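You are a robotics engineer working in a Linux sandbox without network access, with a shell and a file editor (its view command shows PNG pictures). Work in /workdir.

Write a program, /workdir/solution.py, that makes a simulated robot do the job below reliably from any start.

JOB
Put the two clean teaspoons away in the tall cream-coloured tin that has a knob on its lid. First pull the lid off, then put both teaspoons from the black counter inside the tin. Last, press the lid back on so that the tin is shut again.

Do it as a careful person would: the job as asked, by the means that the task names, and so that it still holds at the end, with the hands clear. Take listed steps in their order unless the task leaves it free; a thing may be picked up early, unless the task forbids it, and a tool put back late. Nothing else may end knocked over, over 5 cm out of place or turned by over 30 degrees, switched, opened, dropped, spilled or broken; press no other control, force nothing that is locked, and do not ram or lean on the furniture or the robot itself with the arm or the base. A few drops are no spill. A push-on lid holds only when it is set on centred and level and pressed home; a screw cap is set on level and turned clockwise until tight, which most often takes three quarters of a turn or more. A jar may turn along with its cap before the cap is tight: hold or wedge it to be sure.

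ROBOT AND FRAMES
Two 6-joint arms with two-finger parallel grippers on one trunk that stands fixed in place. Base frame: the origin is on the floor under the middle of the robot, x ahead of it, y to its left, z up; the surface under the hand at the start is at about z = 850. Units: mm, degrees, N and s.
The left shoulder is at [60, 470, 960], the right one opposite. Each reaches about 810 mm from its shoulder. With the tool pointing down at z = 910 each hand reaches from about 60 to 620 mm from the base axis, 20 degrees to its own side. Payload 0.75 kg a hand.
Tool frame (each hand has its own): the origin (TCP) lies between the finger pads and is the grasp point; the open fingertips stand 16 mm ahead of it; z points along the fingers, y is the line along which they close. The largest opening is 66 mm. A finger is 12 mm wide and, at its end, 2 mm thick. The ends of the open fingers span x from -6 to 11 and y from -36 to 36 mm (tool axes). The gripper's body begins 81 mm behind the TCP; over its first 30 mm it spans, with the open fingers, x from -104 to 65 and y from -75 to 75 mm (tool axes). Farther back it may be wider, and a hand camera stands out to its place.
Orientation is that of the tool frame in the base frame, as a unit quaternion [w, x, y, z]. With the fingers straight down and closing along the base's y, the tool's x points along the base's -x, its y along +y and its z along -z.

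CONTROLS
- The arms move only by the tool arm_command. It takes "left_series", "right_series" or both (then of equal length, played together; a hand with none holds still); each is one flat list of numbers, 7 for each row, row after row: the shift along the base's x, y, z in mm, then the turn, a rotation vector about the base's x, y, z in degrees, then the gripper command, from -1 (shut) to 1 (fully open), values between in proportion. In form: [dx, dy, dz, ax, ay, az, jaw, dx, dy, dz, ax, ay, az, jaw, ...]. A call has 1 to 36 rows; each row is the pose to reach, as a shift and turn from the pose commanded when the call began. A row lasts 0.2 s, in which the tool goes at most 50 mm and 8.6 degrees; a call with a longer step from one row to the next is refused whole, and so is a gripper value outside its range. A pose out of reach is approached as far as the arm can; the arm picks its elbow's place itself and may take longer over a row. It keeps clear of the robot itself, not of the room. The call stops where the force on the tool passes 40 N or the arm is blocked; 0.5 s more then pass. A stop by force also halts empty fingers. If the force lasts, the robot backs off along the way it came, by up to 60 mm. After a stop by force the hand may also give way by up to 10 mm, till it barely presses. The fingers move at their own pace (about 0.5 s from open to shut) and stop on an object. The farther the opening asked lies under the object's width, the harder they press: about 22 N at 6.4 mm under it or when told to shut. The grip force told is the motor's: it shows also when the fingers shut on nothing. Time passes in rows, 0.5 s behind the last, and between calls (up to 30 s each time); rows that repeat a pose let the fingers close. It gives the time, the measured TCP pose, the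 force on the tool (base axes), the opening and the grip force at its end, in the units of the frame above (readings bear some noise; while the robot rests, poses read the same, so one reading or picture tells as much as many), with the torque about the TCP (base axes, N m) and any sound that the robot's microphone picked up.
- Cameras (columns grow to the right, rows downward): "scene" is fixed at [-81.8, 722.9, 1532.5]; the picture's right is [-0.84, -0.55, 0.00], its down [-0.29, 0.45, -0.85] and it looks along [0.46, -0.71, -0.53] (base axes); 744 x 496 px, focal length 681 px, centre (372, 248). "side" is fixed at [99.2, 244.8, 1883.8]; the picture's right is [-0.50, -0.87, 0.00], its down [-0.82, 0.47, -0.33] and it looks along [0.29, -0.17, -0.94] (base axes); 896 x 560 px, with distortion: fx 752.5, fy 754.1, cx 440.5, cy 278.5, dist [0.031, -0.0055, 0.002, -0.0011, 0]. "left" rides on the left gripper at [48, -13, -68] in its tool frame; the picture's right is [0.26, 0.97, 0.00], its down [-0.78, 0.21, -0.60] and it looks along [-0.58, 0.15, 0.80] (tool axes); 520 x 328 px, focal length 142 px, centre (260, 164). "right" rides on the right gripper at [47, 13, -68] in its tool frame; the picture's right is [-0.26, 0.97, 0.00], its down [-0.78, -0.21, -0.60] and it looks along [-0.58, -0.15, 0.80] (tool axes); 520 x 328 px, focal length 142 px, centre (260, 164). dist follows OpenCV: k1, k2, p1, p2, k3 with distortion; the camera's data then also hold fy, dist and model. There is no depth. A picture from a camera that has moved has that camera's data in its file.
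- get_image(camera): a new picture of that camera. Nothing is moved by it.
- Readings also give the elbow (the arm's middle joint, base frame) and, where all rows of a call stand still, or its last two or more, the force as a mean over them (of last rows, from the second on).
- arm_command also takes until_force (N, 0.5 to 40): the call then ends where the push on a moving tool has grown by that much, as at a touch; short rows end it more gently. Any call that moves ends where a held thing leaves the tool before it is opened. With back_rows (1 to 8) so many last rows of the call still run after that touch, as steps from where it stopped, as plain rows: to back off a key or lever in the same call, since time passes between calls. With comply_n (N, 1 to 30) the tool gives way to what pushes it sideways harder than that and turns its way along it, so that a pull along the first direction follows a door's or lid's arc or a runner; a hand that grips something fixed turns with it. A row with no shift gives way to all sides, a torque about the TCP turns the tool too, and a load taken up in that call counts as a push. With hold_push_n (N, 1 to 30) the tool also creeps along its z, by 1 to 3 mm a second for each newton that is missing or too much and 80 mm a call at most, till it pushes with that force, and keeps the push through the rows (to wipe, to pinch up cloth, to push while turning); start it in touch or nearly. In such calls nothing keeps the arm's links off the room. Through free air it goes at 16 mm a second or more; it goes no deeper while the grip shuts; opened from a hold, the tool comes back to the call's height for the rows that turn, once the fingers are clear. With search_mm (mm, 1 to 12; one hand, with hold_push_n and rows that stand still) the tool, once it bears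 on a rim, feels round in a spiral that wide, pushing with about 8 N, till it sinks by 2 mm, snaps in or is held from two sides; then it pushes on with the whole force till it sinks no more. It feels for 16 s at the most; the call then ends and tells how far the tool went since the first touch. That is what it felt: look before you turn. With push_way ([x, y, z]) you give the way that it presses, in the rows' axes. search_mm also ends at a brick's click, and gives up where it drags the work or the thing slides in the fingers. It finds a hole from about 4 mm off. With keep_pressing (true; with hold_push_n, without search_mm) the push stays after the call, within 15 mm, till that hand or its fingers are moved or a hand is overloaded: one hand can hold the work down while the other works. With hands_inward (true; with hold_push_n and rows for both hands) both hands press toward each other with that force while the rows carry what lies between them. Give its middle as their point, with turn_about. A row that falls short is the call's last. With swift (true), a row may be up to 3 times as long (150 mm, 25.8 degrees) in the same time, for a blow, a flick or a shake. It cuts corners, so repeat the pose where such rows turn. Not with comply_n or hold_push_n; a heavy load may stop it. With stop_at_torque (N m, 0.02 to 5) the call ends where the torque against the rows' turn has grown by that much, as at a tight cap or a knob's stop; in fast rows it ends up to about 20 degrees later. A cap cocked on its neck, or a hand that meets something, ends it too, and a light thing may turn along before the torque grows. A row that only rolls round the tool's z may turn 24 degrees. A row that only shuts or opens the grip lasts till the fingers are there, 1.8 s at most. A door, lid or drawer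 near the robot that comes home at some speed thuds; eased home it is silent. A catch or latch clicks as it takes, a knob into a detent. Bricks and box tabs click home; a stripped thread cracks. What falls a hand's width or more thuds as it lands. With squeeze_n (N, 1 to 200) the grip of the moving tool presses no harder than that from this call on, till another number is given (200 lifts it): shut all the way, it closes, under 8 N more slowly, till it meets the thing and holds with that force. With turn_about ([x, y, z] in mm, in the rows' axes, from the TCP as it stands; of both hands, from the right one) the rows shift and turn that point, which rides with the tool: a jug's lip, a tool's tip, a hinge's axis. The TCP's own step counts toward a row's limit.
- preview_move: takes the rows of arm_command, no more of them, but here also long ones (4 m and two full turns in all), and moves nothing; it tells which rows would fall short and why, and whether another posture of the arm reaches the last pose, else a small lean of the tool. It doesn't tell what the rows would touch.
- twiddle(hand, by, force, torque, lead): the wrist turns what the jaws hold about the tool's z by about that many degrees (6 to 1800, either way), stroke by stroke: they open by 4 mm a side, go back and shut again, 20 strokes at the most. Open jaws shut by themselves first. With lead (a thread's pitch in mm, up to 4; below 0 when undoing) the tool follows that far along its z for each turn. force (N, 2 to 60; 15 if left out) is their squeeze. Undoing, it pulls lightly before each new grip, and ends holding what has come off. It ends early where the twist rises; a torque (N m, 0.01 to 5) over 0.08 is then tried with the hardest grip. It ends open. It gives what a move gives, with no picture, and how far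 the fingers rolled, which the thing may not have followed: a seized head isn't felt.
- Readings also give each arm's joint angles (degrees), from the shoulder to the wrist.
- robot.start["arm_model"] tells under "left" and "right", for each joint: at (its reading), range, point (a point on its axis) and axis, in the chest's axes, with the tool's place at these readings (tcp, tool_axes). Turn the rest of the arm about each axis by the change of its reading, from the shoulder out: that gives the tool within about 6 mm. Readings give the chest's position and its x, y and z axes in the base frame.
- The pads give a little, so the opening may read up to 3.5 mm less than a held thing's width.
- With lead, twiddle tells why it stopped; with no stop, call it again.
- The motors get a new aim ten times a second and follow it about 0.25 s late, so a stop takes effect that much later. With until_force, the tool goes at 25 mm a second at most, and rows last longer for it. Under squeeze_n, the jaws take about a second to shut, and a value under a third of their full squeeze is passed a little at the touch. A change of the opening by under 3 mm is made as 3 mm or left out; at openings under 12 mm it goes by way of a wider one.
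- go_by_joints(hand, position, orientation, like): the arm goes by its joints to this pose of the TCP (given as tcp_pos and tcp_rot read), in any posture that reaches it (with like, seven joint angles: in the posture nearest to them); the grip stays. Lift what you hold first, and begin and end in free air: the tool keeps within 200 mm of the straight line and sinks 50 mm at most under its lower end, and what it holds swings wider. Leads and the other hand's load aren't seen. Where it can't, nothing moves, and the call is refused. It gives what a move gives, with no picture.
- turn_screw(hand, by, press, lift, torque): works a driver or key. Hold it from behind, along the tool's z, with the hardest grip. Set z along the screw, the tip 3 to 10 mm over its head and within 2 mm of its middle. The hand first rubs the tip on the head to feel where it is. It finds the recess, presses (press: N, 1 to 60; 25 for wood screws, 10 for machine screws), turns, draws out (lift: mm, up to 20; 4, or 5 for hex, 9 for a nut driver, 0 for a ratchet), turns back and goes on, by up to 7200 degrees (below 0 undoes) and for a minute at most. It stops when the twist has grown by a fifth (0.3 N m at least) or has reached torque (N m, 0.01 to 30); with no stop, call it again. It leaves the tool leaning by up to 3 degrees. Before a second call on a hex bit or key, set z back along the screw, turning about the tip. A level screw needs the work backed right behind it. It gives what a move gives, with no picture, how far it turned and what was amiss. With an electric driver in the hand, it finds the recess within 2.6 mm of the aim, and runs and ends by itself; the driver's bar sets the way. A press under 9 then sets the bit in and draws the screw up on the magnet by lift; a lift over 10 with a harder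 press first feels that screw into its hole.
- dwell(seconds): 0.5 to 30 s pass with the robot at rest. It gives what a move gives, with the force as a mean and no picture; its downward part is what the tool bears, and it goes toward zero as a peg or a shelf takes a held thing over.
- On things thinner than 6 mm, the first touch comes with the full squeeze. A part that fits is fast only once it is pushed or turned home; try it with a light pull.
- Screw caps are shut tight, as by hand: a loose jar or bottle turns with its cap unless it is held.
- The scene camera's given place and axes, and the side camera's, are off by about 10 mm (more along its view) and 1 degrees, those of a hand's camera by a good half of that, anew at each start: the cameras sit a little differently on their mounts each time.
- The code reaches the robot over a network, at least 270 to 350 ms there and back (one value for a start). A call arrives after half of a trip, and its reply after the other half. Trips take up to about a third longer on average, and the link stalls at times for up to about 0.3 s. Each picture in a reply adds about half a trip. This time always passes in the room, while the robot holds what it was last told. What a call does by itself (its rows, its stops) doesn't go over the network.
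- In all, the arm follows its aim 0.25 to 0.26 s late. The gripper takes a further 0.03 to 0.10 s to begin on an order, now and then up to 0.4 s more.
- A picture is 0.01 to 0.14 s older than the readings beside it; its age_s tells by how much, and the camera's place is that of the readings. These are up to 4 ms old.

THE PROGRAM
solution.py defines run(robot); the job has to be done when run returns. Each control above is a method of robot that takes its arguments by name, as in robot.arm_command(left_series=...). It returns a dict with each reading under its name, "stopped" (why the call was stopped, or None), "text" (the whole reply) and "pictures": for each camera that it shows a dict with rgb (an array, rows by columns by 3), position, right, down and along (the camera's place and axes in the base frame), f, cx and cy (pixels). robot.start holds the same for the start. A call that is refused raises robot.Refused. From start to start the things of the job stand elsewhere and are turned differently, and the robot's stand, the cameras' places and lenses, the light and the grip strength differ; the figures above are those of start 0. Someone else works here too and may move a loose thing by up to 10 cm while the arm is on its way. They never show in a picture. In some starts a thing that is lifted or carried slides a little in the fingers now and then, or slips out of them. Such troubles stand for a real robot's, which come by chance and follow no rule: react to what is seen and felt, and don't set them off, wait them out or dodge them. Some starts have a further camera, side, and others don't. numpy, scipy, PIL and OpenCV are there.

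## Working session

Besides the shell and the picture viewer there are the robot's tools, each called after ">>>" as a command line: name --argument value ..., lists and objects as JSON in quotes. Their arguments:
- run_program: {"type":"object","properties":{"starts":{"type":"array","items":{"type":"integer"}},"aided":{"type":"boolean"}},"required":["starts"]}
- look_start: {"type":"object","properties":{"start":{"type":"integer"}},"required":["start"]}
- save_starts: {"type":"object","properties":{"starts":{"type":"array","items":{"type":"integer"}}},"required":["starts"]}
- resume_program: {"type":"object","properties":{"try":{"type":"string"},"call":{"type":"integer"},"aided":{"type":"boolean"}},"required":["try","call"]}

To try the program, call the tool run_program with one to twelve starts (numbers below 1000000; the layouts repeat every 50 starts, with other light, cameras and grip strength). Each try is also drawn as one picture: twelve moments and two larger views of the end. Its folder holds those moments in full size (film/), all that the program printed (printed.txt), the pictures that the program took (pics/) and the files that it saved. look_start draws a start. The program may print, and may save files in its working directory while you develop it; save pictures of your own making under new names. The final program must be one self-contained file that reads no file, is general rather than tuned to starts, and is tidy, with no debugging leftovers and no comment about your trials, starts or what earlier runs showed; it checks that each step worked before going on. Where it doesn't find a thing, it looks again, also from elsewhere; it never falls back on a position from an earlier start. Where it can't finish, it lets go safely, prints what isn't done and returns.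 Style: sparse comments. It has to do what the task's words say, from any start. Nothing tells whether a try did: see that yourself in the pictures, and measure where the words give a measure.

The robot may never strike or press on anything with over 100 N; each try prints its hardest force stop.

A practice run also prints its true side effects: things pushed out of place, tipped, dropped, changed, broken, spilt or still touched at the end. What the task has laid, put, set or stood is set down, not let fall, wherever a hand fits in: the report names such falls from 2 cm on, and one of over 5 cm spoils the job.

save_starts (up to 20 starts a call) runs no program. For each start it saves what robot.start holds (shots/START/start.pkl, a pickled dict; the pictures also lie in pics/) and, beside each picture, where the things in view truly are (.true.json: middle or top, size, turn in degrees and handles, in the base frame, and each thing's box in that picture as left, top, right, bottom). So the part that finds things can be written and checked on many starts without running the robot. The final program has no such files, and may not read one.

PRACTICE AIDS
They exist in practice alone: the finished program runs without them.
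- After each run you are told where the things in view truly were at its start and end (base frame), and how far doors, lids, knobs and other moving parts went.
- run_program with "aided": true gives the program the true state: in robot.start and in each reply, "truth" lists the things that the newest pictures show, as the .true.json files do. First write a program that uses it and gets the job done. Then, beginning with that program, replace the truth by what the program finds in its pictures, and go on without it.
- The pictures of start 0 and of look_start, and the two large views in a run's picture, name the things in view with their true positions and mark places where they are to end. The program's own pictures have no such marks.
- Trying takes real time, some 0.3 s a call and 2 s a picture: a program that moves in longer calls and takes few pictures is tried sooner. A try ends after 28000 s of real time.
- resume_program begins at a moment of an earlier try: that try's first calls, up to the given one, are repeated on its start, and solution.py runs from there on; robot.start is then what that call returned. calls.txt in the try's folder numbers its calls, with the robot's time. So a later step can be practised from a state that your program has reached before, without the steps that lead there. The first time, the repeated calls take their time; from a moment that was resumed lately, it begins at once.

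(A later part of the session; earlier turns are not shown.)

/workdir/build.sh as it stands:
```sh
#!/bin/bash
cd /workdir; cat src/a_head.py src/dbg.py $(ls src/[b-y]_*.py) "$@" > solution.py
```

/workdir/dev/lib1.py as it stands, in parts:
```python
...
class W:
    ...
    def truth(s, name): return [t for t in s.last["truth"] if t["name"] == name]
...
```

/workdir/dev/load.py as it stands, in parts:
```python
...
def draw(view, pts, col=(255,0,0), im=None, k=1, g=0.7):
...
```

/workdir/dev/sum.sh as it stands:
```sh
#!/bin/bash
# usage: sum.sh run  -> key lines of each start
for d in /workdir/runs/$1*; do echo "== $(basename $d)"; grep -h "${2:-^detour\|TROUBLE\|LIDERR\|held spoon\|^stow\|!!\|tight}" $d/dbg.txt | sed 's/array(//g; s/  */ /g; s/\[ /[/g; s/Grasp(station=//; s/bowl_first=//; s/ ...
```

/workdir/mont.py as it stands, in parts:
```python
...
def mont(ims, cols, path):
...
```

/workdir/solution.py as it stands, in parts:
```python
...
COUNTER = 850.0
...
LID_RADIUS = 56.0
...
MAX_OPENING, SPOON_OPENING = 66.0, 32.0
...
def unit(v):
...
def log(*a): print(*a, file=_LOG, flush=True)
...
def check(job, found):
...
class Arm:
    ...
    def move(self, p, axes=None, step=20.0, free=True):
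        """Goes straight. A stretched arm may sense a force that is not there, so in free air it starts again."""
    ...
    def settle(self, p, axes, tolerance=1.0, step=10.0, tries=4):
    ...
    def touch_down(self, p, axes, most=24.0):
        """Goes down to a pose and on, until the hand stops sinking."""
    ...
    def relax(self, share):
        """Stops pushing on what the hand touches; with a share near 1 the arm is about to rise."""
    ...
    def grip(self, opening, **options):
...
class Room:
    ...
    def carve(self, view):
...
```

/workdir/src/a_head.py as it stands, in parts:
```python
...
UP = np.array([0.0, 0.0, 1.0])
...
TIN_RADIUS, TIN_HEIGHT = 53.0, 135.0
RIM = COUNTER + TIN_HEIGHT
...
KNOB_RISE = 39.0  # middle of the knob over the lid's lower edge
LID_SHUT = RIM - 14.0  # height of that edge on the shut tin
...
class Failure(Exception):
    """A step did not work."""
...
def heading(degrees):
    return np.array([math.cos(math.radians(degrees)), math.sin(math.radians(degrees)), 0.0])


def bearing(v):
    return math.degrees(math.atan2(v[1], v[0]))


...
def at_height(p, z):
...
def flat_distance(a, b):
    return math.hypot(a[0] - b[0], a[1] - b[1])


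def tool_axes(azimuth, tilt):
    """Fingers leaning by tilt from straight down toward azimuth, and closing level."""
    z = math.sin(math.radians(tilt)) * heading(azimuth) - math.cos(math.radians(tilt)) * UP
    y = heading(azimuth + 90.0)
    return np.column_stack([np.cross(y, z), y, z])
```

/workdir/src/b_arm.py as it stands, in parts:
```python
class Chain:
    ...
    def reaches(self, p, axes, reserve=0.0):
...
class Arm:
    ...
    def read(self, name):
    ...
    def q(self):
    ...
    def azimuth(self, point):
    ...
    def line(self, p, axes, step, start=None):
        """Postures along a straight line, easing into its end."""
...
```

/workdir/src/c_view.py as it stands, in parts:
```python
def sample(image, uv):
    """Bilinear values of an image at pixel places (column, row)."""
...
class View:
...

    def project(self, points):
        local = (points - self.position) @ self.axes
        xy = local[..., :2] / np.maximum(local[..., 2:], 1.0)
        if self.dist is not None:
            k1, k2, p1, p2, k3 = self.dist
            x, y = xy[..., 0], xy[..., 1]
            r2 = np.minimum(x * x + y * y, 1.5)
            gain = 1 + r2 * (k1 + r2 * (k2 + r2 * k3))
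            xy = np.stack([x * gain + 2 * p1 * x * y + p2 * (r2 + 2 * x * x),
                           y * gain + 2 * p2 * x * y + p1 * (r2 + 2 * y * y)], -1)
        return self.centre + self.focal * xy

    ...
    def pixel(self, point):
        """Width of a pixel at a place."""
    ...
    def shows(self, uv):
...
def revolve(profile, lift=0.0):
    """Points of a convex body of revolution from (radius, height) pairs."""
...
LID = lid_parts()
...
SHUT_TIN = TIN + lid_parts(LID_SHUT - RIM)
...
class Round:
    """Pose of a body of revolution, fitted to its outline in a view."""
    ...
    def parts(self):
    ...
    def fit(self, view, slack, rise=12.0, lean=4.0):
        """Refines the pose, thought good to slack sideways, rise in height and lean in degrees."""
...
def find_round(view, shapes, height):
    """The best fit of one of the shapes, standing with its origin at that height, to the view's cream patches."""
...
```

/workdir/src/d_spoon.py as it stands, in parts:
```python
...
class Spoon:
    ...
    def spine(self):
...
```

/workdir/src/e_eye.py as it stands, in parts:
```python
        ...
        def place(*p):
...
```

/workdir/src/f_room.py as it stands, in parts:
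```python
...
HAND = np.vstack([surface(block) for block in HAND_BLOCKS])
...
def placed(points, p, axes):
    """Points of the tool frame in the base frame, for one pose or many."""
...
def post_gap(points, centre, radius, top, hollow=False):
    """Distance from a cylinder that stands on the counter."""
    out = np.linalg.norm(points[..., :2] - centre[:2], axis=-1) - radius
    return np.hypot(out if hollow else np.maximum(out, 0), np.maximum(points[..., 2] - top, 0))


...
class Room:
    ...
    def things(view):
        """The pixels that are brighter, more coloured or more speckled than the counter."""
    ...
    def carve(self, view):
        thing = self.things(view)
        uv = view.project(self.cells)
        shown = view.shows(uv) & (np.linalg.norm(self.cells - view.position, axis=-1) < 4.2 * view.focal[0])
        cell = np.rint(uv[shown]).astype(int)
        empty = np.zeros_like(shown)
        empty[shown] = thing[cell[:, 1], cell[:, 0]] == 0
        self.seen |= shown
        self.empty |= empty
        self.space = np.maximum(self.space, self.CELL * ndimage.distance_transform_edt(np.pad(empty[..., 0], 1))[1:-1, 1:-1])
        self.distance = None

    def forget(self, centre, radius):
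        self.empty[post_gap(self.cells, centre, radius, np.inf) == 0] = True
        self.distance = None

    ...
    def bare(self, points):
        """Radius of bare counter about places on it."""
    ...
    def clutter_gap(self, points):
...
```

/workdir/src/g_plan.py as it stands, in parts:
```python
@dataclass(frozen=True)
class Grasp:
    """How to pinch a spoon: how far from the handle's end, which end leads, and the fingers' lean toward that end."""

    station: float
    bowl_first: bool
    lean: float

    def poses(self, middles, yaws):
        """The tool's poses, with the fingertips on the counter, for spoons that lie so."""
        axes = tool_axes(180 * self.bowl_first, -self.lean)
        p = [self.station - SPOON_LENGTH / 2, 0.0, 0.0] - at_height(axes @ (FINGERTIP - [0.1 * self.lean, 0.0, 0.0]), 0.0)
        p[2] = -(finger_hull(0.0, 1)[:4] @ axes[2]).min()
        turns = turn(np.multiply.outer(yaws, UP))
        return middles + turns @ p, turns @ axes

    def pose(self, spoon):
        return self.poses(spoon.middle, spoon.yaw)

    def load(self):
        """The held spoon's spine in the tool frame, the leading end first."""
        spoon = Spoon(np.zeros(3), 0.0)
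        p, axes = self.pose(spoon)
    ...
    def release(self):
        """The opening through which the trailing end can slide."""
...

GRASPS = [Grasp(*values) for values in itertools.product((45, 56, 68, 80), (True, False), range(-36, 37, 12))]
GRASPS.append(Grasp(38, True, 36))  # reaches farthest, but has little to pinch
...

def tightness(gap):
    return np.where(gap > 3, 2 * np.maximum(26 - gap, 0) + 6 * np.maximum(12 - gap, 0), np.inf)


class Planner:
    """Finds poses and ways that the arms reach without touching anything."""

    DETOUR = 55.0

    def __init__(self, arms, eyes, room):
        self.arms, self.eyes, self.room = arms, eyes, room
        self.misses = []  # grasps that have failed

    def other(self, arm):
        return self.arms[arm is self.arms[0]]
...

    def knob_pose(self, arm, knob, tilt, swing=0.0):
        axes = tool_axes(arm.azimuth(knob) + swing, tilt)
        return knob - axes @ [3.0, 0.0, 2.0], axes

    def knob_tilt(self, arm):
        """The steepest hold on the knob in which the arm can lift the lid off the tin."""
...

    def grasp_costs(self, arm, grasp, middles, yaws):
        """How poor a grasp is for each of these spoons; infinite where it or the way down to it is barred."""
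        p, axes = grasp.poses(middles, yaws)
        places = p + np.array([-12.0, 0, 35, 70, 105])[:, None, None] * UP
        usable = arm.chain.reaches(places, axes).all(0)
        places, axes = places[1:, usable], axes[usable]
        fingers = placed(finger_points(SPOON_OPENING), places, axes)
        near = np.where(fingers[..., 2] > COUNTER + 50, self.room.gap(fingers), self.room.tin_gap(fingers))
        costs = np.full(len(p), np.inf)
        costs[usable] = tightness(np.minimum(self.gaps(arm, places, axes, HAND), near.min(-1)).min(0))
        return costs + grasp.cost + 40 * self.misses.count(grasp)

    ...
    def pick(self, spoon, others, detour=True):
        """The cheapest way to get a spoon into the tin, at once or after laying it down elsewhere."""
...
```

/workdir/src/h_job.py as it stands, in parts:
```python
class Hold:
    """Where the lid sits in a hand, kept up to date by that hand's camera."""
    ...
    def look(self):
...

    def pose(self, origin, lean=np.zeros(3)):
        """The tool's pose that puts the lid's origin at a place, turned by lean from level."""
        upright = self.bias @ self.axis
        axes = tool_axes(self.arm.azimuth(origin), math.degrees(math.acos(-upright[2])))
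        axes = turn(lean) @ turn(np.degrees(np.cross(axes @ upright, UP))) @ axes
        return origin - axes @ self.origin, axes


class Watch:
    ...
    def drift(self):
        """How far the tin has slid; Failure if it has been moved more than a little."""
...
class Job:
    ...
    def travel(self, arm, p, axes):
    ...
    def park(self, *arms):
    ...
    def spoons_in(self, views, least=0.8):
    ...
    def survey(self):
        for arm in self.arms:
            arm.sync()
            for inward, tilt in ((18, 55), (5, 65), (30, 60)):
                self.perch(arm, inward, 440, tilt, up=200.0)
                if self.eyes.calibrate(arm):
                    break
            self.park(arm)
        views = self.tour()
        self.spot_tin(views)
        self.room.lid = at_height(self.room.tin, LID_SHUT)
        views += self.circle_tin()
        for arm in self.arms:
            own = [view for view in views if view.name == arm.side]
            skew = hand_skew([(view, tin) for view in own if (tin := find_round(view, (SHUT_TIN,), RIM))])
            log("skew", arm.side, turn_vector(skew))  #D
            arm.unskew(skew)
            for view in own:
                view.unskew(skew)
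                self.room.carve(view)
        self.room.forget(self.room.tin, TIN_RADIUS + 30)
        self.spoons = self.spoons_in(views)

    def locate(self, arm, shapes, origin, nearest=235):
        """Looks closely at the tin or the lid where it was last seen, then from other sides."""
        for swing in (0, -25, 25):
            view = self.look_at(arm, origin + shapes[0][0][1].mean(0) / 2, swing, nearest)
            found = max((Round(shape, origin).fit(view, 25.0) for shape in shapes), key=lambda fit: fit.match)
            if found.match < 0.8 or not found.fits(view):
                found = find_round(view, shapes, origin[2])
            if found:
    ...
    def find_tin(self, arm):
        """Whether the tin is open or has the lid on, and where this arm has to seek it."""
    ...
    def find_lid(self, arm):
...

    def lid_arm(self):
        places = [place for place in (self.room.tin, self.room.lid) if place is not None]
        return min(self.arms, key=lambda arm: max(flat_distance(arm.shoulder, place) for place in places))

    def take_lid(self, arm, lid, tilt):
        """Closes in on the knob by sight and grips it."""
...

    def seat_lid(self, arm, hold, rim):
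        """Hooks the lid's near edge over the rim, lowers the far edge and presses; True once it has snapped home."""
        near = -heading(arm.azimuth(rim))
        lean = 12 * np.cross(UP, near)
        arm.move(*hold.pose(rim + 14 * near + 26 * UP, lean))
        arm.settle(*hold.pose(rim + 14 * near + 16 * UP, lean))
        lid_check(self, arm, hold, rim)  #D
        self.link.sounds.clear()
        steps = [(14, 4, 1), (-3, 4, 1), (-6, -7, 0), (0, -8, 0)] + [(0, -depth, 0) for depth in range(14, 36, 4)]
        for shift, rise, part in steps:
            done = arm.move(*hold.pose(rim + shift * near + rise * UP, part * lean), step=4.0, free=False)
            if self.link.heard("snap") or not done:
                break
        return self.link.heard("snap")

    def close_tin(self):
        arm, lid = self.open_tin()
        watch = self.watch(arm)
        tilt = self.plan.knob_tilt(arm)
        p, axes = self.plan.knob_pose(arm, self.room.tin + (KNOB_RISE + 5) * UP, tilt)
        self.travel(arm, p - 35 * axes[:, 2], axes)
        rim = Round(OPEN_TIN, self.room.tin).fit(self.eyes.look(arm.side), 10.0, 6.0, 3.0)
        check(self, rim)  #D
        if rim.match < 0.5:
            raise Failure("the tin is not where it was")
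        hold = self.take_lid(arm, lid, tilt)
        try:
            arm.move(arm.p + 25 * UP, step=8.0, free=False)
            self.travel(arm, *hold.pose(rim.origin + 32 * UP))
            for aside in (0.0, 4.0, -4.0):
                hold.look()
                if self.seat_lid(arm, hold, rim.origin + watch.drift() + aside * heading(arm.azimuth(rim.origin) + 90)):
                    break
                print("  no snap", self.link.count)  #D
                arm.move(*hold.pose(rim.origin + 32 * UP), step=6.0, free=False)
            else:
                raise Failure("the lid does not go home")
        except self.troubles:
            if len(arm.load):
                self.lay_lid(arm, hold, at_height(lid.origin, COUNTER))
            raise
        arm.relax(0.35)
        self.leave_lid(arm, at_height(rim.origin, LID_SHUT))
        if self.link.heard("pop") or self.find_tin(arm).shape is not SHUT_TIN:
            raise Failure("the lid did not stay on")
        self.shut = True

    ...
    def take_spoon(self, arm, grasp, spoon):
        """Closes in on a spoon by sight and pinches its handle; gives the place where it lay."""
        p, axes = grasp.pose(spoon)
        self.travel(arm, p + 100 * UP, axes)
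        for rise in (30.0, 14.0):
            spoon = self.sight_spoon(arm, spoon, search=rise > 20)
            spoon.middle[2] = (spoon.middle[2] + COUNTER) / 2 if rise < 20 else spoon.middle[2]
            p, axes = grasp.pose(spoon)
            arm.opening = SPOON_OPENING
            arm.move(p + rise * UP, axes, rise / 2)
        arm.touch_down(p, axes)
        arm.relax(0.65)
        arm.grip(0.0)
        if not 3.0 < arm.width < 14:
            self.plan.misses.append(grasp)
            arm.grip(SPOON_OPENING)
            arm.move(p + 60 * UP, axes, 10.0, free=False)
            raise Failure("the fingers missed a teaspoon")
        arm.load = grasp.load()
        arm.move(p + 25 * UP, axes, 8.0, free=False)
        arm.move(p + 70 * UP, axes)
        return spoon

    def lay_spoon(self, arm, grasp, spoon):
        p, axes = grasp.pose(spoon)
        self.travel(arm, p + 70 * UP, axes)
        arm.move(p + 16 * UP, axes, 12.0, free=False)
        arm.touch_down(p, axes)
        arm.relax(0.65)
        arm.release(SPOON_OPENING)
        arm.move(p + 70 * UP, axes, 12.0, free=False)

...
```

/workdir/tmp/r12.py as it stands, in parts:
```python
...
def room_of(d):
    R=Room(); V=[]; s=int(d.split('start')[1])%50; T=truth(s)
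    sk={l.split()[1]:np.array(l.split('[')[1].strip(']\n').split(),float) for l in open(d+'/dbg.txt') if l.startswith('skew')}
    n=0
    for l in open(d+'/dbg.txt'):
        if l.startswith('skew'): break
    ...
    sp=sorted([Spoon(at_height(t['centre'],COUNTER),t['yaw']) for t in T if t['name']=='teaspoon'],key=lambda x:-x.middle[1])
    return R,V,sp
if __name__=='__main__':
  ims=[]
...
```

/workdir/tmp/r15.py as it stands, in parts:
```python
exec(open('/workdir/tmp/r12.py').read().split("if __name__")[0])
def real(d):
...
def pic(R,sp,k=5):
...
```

View /workdir/tmp/s.png

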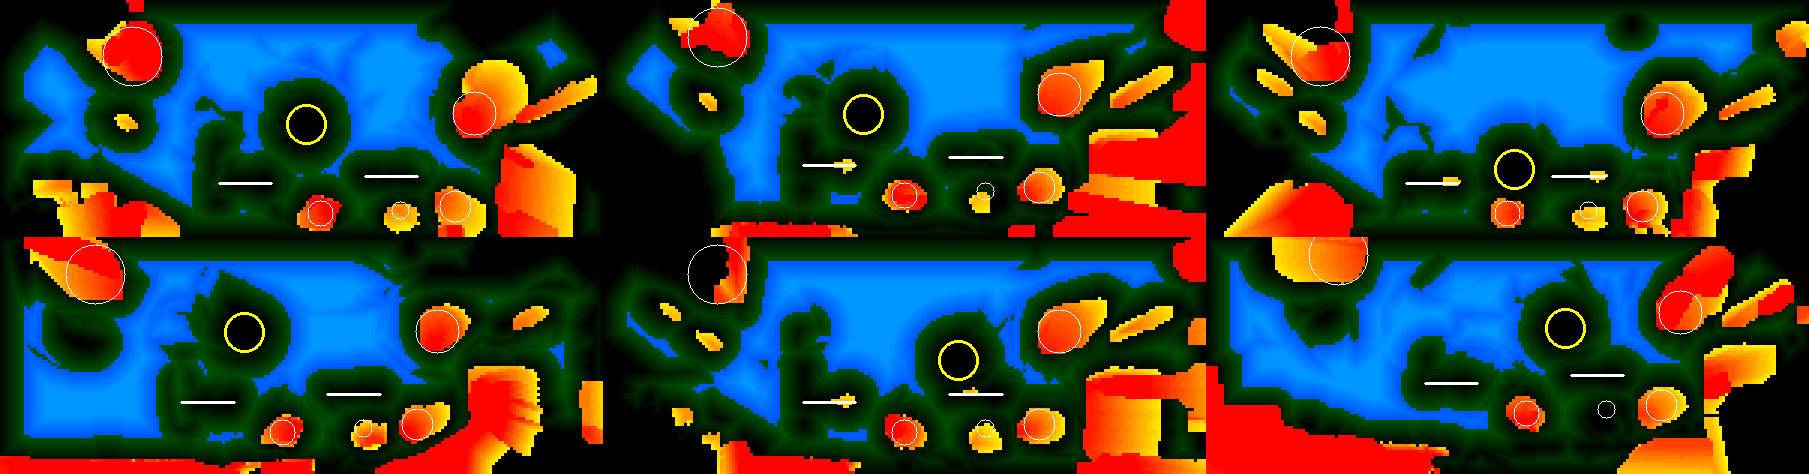

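```bash
cd /workdir && cat > tmp/r17.py <<'EOF'
exec(open('/workdir/tmp/r12.py').read().split("if __name__")[0])
names={}
for s in range(50):
    for t in truth(s):
        if 'size' in t and 'garlic' not in t['name']: names.setdefault(t['name'],[]).append((s,t['centre'],t['size']))
for k,v in names.items(): print(k,len(v),v[0])
ims=[]
for d in ('runs/028_start133','runs/027_start109'):
    R,V,sp=room_of(d); c=sp[0].middle-[410,200,0]+[340,-215,30]; n=0
    for v in V:
        uv=v.project(c)
        if not v.shows(uv) or n>=6 or v.pixel(c)>3.5: continue
        n+=1; r=int(70/v.pixel(c)); im=draw(v,[]); th=R.things(v); cs,_=cv2.findContours(th,cv2.RETR_LIST,cv2.CHAIN_APPROX_NONE)
        k=130/r; M=np.array([[k,0,130-k*uv[0]],[0,k,130-k*uv[1]]]); o=cv2.warpAffine(im,M,(260,260),flags=cv2.INTER_CUBIC)
        cv2.polylines(o,[np.int32(q[:,0]*k+M[:,2]) for q in cs],True,(0,255,0)); cv2.putText(o,v.name,(3,12),0,.45,(255,255,0)); ims.append(o)
    ims+=[np.zeros((260,260,3),np.uint8)]*(6-n)
mont(ims,6,'tmp/s.png')
EOF
python3 tmp/r17.py
```

```text
tea canister 50 (0, [448.0, -19.0, 917.0], [106.0, 106.0, 135.0])
teaspoon 100 (0, [410.0, 200.0, 857.0], [140.0, 29.0, 14.0])
lid 47 (0, [448.0, -19.0, 993.0], [112.0, 112.0, 44.0])
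can of tomatoes 48 (0, [330.0, 0.0, 905.0], [75.0, 75.0, 110.0])
ramekin 49 (0, [350.0, -360.0, 873.0], [90.0, 88.0, 46.0])
kitchen scale 10 (2, [390.0, -430.0, 859.0], [170.0, 220.0, 18.0])
pestle 7 (2, [620.0, -470.0, 869.0], [151.0, 39.0, 39.0])
mortar 8 (2, [598.0, -262.0, 895.0], [130.0, 127.0, 90.0])
```

View /workdir/tmp/s.png

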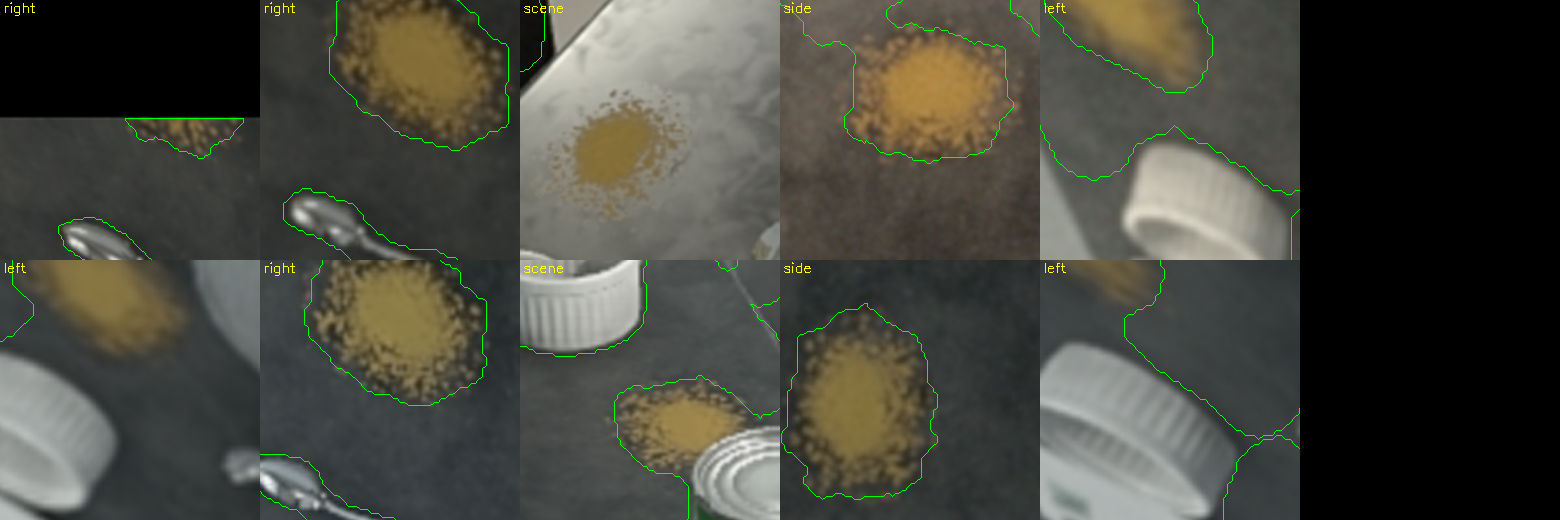

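```bash
cd /workdir && python3 - <<'EOF'
p='src/a_head.py'; s=open(p).read()
s=s.replace('''    return np.array([math.cos(math.radians(degrees)), math.sin(math.radians(degrees)), 0.0])
''','''    angle = np.radians(degrees)
    return np.stack([np.cos(angle), np.sin(angle), 0.0 * angle], -1)
''')
s=s.replace("    return math.degrees(math.atan2(v[1], v[0]))","    return np.degrees(np.arctan2(v[..., 1], v[..., 0]))")
s=s.replace("    return math.hypot(a[0] - b[0], a[1] - b[1])","    return np.linalg.norm(np.subtract(a, b)[..., :2], axis=-1)")
s=s.replace("    return np.column_stack([np.cross(y, z), y, z])","    return np.stack([np.cross(y, z), y, z], -1)")
open(p,'w').write(s)

p='src/f_room.py'; s=open(p).read()
s=s.replace("        self.seen |= shown\n","        self.seen |= shown & (view.tool is not None)\n")
s=s.replace('''    out = np.linalg.norm(points[..., :2] - centre[:2], axis=-1) - radius''','''    out = flat_distance(points, centre) - radius''')
s=s.replace("self.empty[post_gap(self.cells, centre, radius, np.inf) == 0] = True","self.empty[flat_distance(self.cells[:, :, 0], centre) < radius] = True")
open(p,'w').write(s)

p='src/g_plan.py'; s=open(p).read()
a=s.index("    def knob_pose("); b=s.index("    def grasp_costs(")
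s=s[:a]+'''    def carry(self, spots, costs=0.0):
        """The best way to take the lid between the tin and one of these spots, which have costs of their own."""
        tin, carries = self.room.tin, []
        for arm, tilt, swing in itertools.product(self.arms, (48, 54, 60), range(-45, 46, 15)):
            if not arm.chain.reaches(*knob_pose(arm, at_height(tin, LID_SHUT + KNOB_RISE + 42), tilt)):
                continue
            p, axes = knob_pose(arm, spots + KNOB_RISE * UP, tilt, swing)
            places = np.array([p, p + 70 * UP, p - 70 * axes[..., 2] + 10 * UP, p + 20 * heading(arm.azimuth(p))])
            usable = arm.chain.reaches(places, axes).all(0)
            points = placed(HAND[::3], places[:3, usable], axes[usable])
            gap = np.minimum(self.room.clutter_gap(points), post_gap(points, tin, TIN_RADIUS, RIM)).min((0, 2))
            total = np.full(len(spots), np.inf)
            total[usable] = tightness(gap) + np.maximum(48 - gap, 0)
            total += costs + 0.15 * abs(swing) + 1.5 * tilt + 0.3 * max(flat_distance(arm.shoulder, tin), 660)
            carries.append(Carry(total.min(), arm, tilt, swing, spots[total.argmin()]))
        best = min(carries, key=lambda carry: carry.cost, default=None)
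        if best is None or best.cost == np.inf:
            raise Failure("there is no way to carry the lid")
        return best

    def lid_removal(self, spoons):
        """The carry to a bare place near the tin, but out of the way of the spoons."""
        tin, spots = self.room.tin, self.room.spots(3)
        spots = spots[(self.room.bare(spots) > 68) & (flat_distance(spots, tin) > 140)]
        if not len(spots):
            raise Failure("there is no free place for the lid")
        front = min([tin[0]] + [spoon.middle[0] + 60 for spoon in spoons])
        costs = 0.1 * flat_distance(spots, tin) + np.maximum(100 - self.room.bare(spots), 0) + np.maximum(front - spots[:, 0], 0)
        for spoon in spoons:
            costs += np.maximum(190 - flat_distance(spots, spoon.middle), 0)
        return self.carry(spots, costs)

'''+s[b:]
s=s.replace('''def tightness(gap):''','''@dataclass
class Carry:
    """A hold on the lid's knob: the fingers' tilt, and how far they are swung aside at its spot on the counter."""

    cost: float
    arm: Arm
    tilt: float
    swing: float
    spot: np.ndarray


def knob_pose(arm, knob, tilt, swing=0.0):
    axes = tool_axes(arm.azimuth(knob) + swing, tilt)
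    return knob - axes @ [3.0, 0.0, 2.0], axes


def over(arm, p, rise):
    """A place over another; a high one lies a little toward the shoulder, to stay in reach."""
    return p + rise * UP - 0.5 * max(rise - 35, 0) * heading(arm.azimuth(p))


def tightness(gap):''')
s=s.replace("places = p + np.array([-12.0, 0, 35, 70, 105])[:, None, None] * UP","places = np.array([over(arm, p, rise) for rise in (-12, 0, 35, 70, 100)])")
open(p,'w').write(s)

p='tmp/r12.py'; s=open(p).read()
s=s.replace("    return R,V,sp","    [R.forget(q,30) for x in sp for q in x.spine()]\n    return R,V,sp")
open(p,'w').write(s)
EOF
cat > tmp/r14.py <<'EOF'
exec(open('/workdir/tmp/r15.py').read().split("if __name__=='__main__':\n    P")[0])
import time
ims=[]
for run in sys.argv[1:]:
  for d in sorted(glob.glob(f'runs/{run}*')):
    P,sp=real(d); R=P.room; t=time.time()
    R.lid=at_height(R.tin,LID_SHUT)
    c=P.lid_removal(sp); R.lid=c.spot; print(d[5:],'tin',R.tin[:2],'lid',c.arm.side,c.spot[:2],c.tilt,c.swing,round(c.cost-270),f'{time.time()-t:.1f}s')
    im,px=pic(R,sp,3); cv2.circle(im,px(c.spot),21,(255,0,255),2); ims.append(im)
    for i,s in enumerate(sp):
        t=time.time()
        try:
            pk=P.pick(s,sp[i+1:]); g=pk.grasp; o=f'{pk.cost:.0f} {pk.arm.side} {g.station},{int(g.bowl_first)},{g.lean}'
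            if pk.stage:
                k=P.pick(pk.stage,[],False); g=k.grasp; o+=f' -> {pk.stage.middle[:2]} {pk.stage.yaw} {k.cost:.0f} {k.arm.side} {g.station},{int(g.bowl_first)},{g.lean}'
                cv2.line(im,px(pk.stage.place(0)),px(pk.stage.place(140)),(255,0,255),2)
        except Failure as f: o=str(f)
        print('   ',s.middle[:2],o,f'{time.time()-t:.1f}s')
mont(ims,3,'tmp/s.png')
EOF
python3 tmp/r14.py 027 028
```

```text
027_start101 tin [569. -12.] lid right [ 680. -152.] 48 0 26 0.3s
    [410. 150.] 48 left 45,1,0 3.8s
    [ 430. -240.] 52 right 45,1,12 3.8s
027_start109 tin [594. 109.] lid left [728. 304.] 48 0 24 0.2s
    [460. 200.] 42 left 45,1,12 3.7s
    [ 480. -190.] 62 right 45,1,12 3.7s
028_start100 tin [448. -19.] lid left [584. 112.] 48 0 19 0.4s
    [410. 200.] 40 left 45,1,24 4.9s
    [ 430. -190.] 89 right 68,0,0 10.1s
028_start117 tin [645. 152.] lid left [656. 352.] 48 0 22 0.4s
    [460. 250.] 43 left 45,1,12 2.8s
    [ 480. -140.] 203 right 45,1,0 -> [464. -96.] 120.0 144 right 38,1,36 8.2s
028_start125 tin [ 570. -145.] lid right [ 608. -296.] 48 -15 126 0.1s
    [460. 200.] 70 left 45,1,36 3.8s
    [ 480. -190.] 179 right 80,0,24 5.8s
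028_start133 tin [ 657. -155.] lid right [ 680. -344.] 48 -30 84 0.1s
    [510. 150.] 192 left 45,0,12 -> [432. 128.] 40.0 120 right 45,1,36 16.7s
    [ 530. -240.] 90 right 80,1,0 2.5s
```

View /workdir/tmp/s.png

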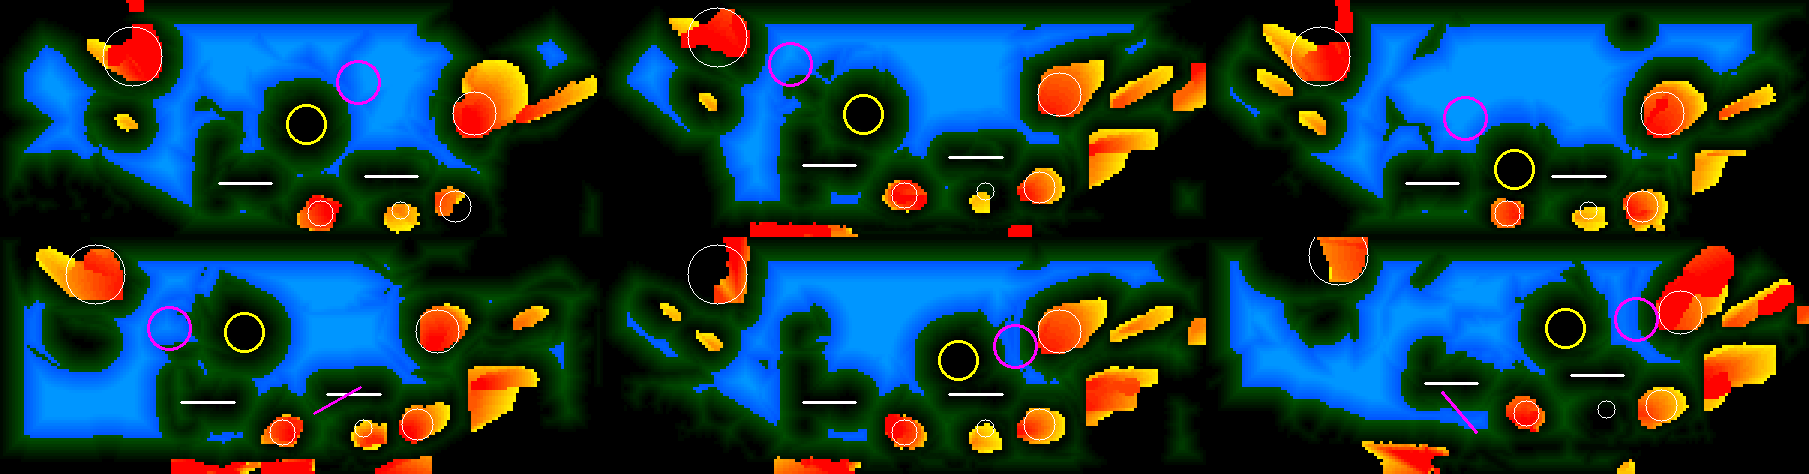

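```bash
cd /workdir && python3 - <<'EOF'
p='src/g_plan.py'; s=open(p).read()
s=s.replace('''        spots = spots[(self.room.bare(spots) > 68) & (flat_distance(spots, tin) > 140)]
''','''        spots = spots[self.room.bare(spots) > 68]
''')
s=s.replace('''        costs = 0.1 * flat_distance(spots, tin) + np.maximum(100 - self.room.bare(spots), 0) + np.maximum(front - spots[:, 0], 0)
''','''        shaft = revolve([(LID_RADIUS, rise) for rise in (20.0, 55.0, 90.0)])
        costs = ample(self.room.gap(spots[:, None] + shaft).min(1)) + 0.1 * flat_distance(spots, tin)
        costs += 0.5 * np.maximum(100 - self.room.bare(spots), 0) + np.maximum(front - spots[:, 0], 0)
''')
s=s.replace("total[usable] = tightness(gap) + np.maximum(48 - gap, 0)","total[usable] = ample(gap)")
s=s.replace('''

class Planner:''','''

def ample(gap):
    return tightness(gap) + np.maximum(48 - gap, 0)


class Planner:''')
s=s.replace("def ample(","def squeeze(").replace("ample(","squeeze(")
open(p,'w').write(s)

p='src/h_job.py'; s=open(p).read()
s=s.replace('''    def pose(self, origin, lean=np.zeros(3)):''','''    def pose(self, origin, lean=np.zeros(3), swing=0.0):''')
s=s.replace("tool_axes(self.arm.azimuth(origin), math","tool_axes(self.arm.azimuth(origin) + swing, math")
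s=s.replace('''                self.room.carve(view)
        self.room.forget(self.room.tin, TIN_RADIUS + 30)
        self.spoons = self.spoons_in(views)
''','''                self.room.carve(view)
        for view in views:
            if view.tool is None and (tin := find_round(view, (SHUT_TIN,), RIM)):
                view.align(tin.origin, self.room.tin)
                self.room.carve(view)
        self.room.forget(self.room.tin, TIN_RADIUS + 30)
        self.spoons = self.spoons_in(views)
        for spoon in self.spoons:
            for point in spoon.spine():
                self.room.forget(point, 30)
''')
a=s.index("    def lid_arm("); b=s.index("    def seat_lid(")
s=s[:a]+'''    def take_lid(self, arm, lid, tilt, swing=0.0):
        """Closes in on the knob by sight and grips it."""
        for back in (70.0, 30.0):
            p, axes = knob_pose(arm, lid.origin + KNOB_RISE * lid.axis, tilt, swing)
            if back > 50:
                self.travel(arm, p - back * axes[:, 2] + 8 * UP, axes)
            else:
                arm.move(p - back * axes[:, 2], axes)
            view = self.eyes.look(arm.side)
            lid = Round(LID, lid.origin, lid.axis).fit(view, 10.0, 6.0, 3.0)
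            check(self, lid)  #D
            if lid.match < 0.35 or sample(view.maps["wood"], view.project(lid.parts()[-1][1].mean(0)[None]))[0] < 0.3:
                raise Failure("the lid is not where it was")
        arm.settle(*knob_pose(arm, lid.origin + KNOB_RISE * lid.axis, tilt, swing))
        arm.grip(0.0)
        if not 14 < arm.width < 25:
            raise Failure("the fingers missed the knob")
        self.room.lid = None
        return Hold(arm, self.eyes, lid)

    def leave_lid(self, arm, origin):
        arm.release(MAX_OPENING)
        self.room.lid = origin
        arm.move(arm.p - 50 * arm.axes[:, 2] + 20 * UP, free=False)

    def lay_lid(self, hold, carry):
        arm, spot, swing = carry.arm, carry.spot, carry.swing
        self.travel(arm, *hold.pose(spot + 60 * UP, swing=swing))
        hold.look()
        arm.move(*hold.pose(spot + 14 * UP, swing=swing), step=10.0, free=False)
        arm.touch_down(*hold.pose(spot, swing=swing))
        arm.relax(0.5)
        self.leave_lid(arm, spot)

    def pull_lid(self, carry):
        arm = carry.arm
        log("carry", arm.side, carry.spot, carry.tilt, carry.swing, carry.cost - 270)  #D
        watch = self.watch(arm)
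        lid = Round(LID, self.find_tin(arm).origin + (LID_SHUT - RIM) * UP)
        hold = self.take_lid(arm, lid, carry.tilt)
        start = arm.p
        arm.move(start + 38 * UP, step=6.0, free=False)
        self.shut = False
        try:
            watch.drift()
        except Failure:
            arm.move(start, step=6.0, free=False)
            self.leave_lid(arm, at_height(self.room.tin, LID_SHUT))
            raise
        hold.look()
        self.lay_lid(hold, carry)

    def open_tin(self):
        """Ends with the tin seen open and its lid seen on the counter."""
        arm = min(self.arms, key=lambda arm: flat_distance(arm.shoulder, self.room.tin))
        self.park(self.plan.other(arm))
        if self.find_tin(arm).shape is SHUT_TIN:
            carry = self.plan.lid_removal(self.spoons)
            arm = carry.arm
            self.pull_lid(carry)
            if self.find_tin(arm).shape is SHUT_TIN:
                raise Failure("the lid is still on the tin")
        return arm, self.find_lid(arm)

'''+s[b:]
s=s.replace('''        arm, lid = self.open_tin()
        watch = self.watch(arm)
        tilt = self.plan.knob_tilt(arm)
        p, axes = self.plan.knob_pose(arm, self.room.tin + (KNOB_RISE + 5) * UP, tilt)
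''','''        looker, lid = self.open_tin()
        carry = self.plan.carry(self.room.lid[None])
        arm = carry.arm
        log("carry", arm.side, carry.spot, carry.tilt, carry.swing, carry.cost - 270)  #D
        watch = self.watch(arm)
        if arm is not looker:
            lid = self.find_lid(arm)
            self.find_tin(arm)
        p, axes = knob_pose(arm, self.room.tin + (KNOB_RISE + 5) * UP, carry.tilt)
''')
s=s.replace("hold = self.take_lid(arm, lid, tilt)\n        try:\n            arm.move(arm.p + 25 * UP, step=8.0, free=False)","hold = self.take_lid(arm, lid, carry.tilt, carry.swing)\n        try:\n            arm.move(arm.p + 55 * UP, step=10.0, free=False)")
s=s.replace("self.lay_lid(arm, hold, at_height(lid.origin, COUNTER))","self.lay_lid(hold, carry)")
s=s.replace("self.travel(arm, p + 100 * UP, axes)","self.travel(arm, over(arm, p, 100), axes)")
s=s.replace("arm.move(p + 60 * UP, axes, 10.0, free=False)","arm.move(over(arm, p, 60), axes, 10.0, free=False)")
s=s.replace("arm.move(p + 70 * UP, axes)","arm.move(over(arm, p, 70), axes)")
s=s.replace("self.travel(arm, p + 70 * UP, axes)\n        arm.move(p + 16 * UP, axes, 12.0, free=False)","self.travel(arm, over(arm, p, 70), axes)\n        arm.move(p + 35 * UP, axes)\n        arm.move(p + 16 * UP, axes, 10.0, free=False)")
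s=s.replace("arm.move(p + 70 * UP, axes, 12.0, free=False)","arm.move(p + 35 * UP, axes, 10.0, free=False)\n        arm.move(over(arm, p, 70), axes)")
open(p,'w').write(s)

p='src/c_view.py'; s=open(p).read()
s=s.replace('''    def project(self, points):''','''    def align(self, seen, known):
        """Shifts the camera across its line of sight, so that a thing is seen at its known place."""
        ray = unit(seen - self.position)
        self.position = self.position + np.cross(ray, np.cross(known - seen, ray))

    def project(self, points):''')
open(p,'w').write(s)
EOF
sed -i 's/\^detour\\|/^detour\\|^carry\\|/' dev/sum.sh
python3 tmp/r14.py 028_start125 028_start133; ./build.sh; python3 -m pyflakes solution.py 2>/dev/null | head
```

```text
028_start125 tin [ 570. -145.] lid right [ 680. -248.] 48 0 168 0.1s
    [460. 200.] 70 left 45,1,36 3.9s
    [ 480. -190.] 179 right 80,0,24 6.0s
028_start133 tin [ 657. -155.] lid right [ 728. -296.] 48 -15 89 0.1s
    [510. 150.] 192 left 45,0,12 -> [432. 128.] 40.0 120 right 45,1,36 17.0s
    [ 530. -240.] 90 right 80,1,0 2.5s
```

```bash
cd /workdir && cat > tmp/r18.py <<'EOF'
exec(open('/workdir/tmp/r15.py').read().split("if __name__=='__main__':\n    P")[0])
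P,sp=real('runs/028_start125'); R=P.room; tin=R.tin
S=R.spots(2); S=S[R.bare(S)>60]
shaft=R.gap(S[:,None]+revolve([(LID_RADIUS,r) for r in (20.,55,90)])).min(1)
for arm in P.arms:
  print(arm.side, arm.chain.upper,arm.chain.fore,arm.chain.hand)
  for tilt in (30,36,42,48,54,60,66):
    ok=arm.chain.reaches(*knob_pose(arm,at_height(tin,LID_SHUT+KNOB_RISE+42),tilt)); best=[]
    for swing in range(-60,61,15):
        p,axes=knob_pose(arm,S+KNOB_RISE*UP,tilt,swing)
        places=np.array([p,p+70*UP,p-70*axes[...,2]+10*UP,p+20*heading(arm.azimuth(p))])
        u=arm.chain.reaches(places,axes).all(0)
        if not u.any(): continue
        pts=placed(HAND,places[:3,u],axes[u]); g=np.minimum(R.clutter_gap(pts),post_gap(pts,tin,53,RIM)).min((0,2))
        k=np.minimum(g,shaft[u]).argmax(); best.append((round(min(g[k],shaft[u][k])),swing,S[u][k][:2].tolist(),round(g[k]),round(shaft[u][k])))
    print(' ',tilt,ok,sorted(best)[-2:])
EOF
python3 tmp/r18.py
```

```text
left 305.84842651221857 300.0594774373908 199.80733219779492
  30 False [(161, 0, [624.0, 224.0], 161, 171), (166, -15, [624.0, 192.0], 166, 198)]
  36 False [(160, -30, [624.0, 176.0], 160, 188), (165, -15, [640.0, 176.0], 165, 201)]
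  42 False [(157, 0, [672.0, 192.0], 157, 183), (161, -15, [656.0, 160.0], 161, 208)]
  48 False [(159, -30, [640.0, 144.0], 159, 187), (161, -15, [672.0, 144.0], 161, 197)]
  54 False [(154, -15, [688.0, 144.0], 154, 203), (158, -30, [656.0, 112.0], 158, 162)]
  60 False [(149, -30, [656.0, 112.0], 149, 162), (152, -15, [704.0, 144.0], 152, 210)]
  66 False [(137, -30, [640.0, 96.0], 137, 142), (149, -15, [704.0, 144.0], 149, 210)]
right 305.8228572229354 300.03914744579583 199.81146113273877
  30 True [(18, -15, [560.0, -288.0], 18, 25), (18, 0, [560.0, -272.0], 18, 18)]
  36 True [(16, 15, [560.0, -272.0], 16, 18), (17, -15, [576.0, -288.0], 17, 19)]
  42 True [(11, -30, [576.0, -288.0], 11, 19), (12, -15, [592.0, -288.0], 12, 12)]
  48 True [(7, -15, [592.0, -288.0], 7, 12), (9, -60, [544.0, -304.0], 9, 19)]
  54 True [(4, 15, [464.0, -64.0], 4, 4), (9, -60, [544.0, -304.0], 9, 19)]
  60 True [(4, 15, [480.0, -32.0], 4, 4), (9, -60, [544.0, -304.0], 9, 19)]
  66 False [(4, -15, [704.0, -272.0], 4, 32), (7, -60, [544.0, -304.0], 7, 19)]
```

```bash
cd /workdir && python3 - <<'EOF'
p='src/g_plan.py'; s=open(p).read()
s=s.replace("(48, 54, 60), range(-45, 46, 15))","(36, 48, 54, 60), range(-45, 46, 15))")
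s=s.replace("1.5 * tilt + 0.3 * max(flat_distance(arm.shoulder, tin), 660)","1.5 * abs(tilt - 48) + 0.3 * max(flat_distance(arm.shoulder, tin) - 660, 0)")
s=s.replace("return knob - axes @ [3.0, 0.0, 2.0], axes","return knob - axes @ [3.0, 0.0, 2.0 + 0.12 * max(48 - tilt, 0)], axes")
s=s.replace("itertools.product((45, 56, 68, 80), (True, False), range(-36, 37, 12))]","itertools.product((45, 56, 68, 78, 87), (True, False),\n                                                         (-36, -30, -24, -12, 0, 12, 24, 30, 36))]")
open(p,'w').write(s)
EOF
sed -i 's/carry.cost - 270/carry.cost/' src/h_job.py; sed -i 's/c.cost-270/c.cost/' tmp/r14.py
python3 tmp/r14.py 028_start125 028_start133 028_start117; ./build.sh
```

```text
028_start125 tin [ 570. -145.] lid right [ 680. -248.] 48 0 168 0.2s
    [460. 200.] 65 left 45,1,30 6.5s
    [ 480. -190.] 178 right 78,0,24 8.7s
028_start133 tin [ 657. -155.] lid right [ 728. -296.] 48 -15 89 0.1s
    [510. 150.] 192 left 45,0,12 -> [432. 128.] 40.0 120 right 45,1,36 19.4s
    [ 530. -240.] 86 right 87,1,0 3.9s
028_start117 tin [645. 152.] lid left [656. 328.] 48 0 21 0.4s
    [460. 250.] 43 left 45,1,12 4.1s
    [ 480. -140.] 203 right 45,1,0 -> [464. -96.] 120.0 144 right 38,1,36 10.9s
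```

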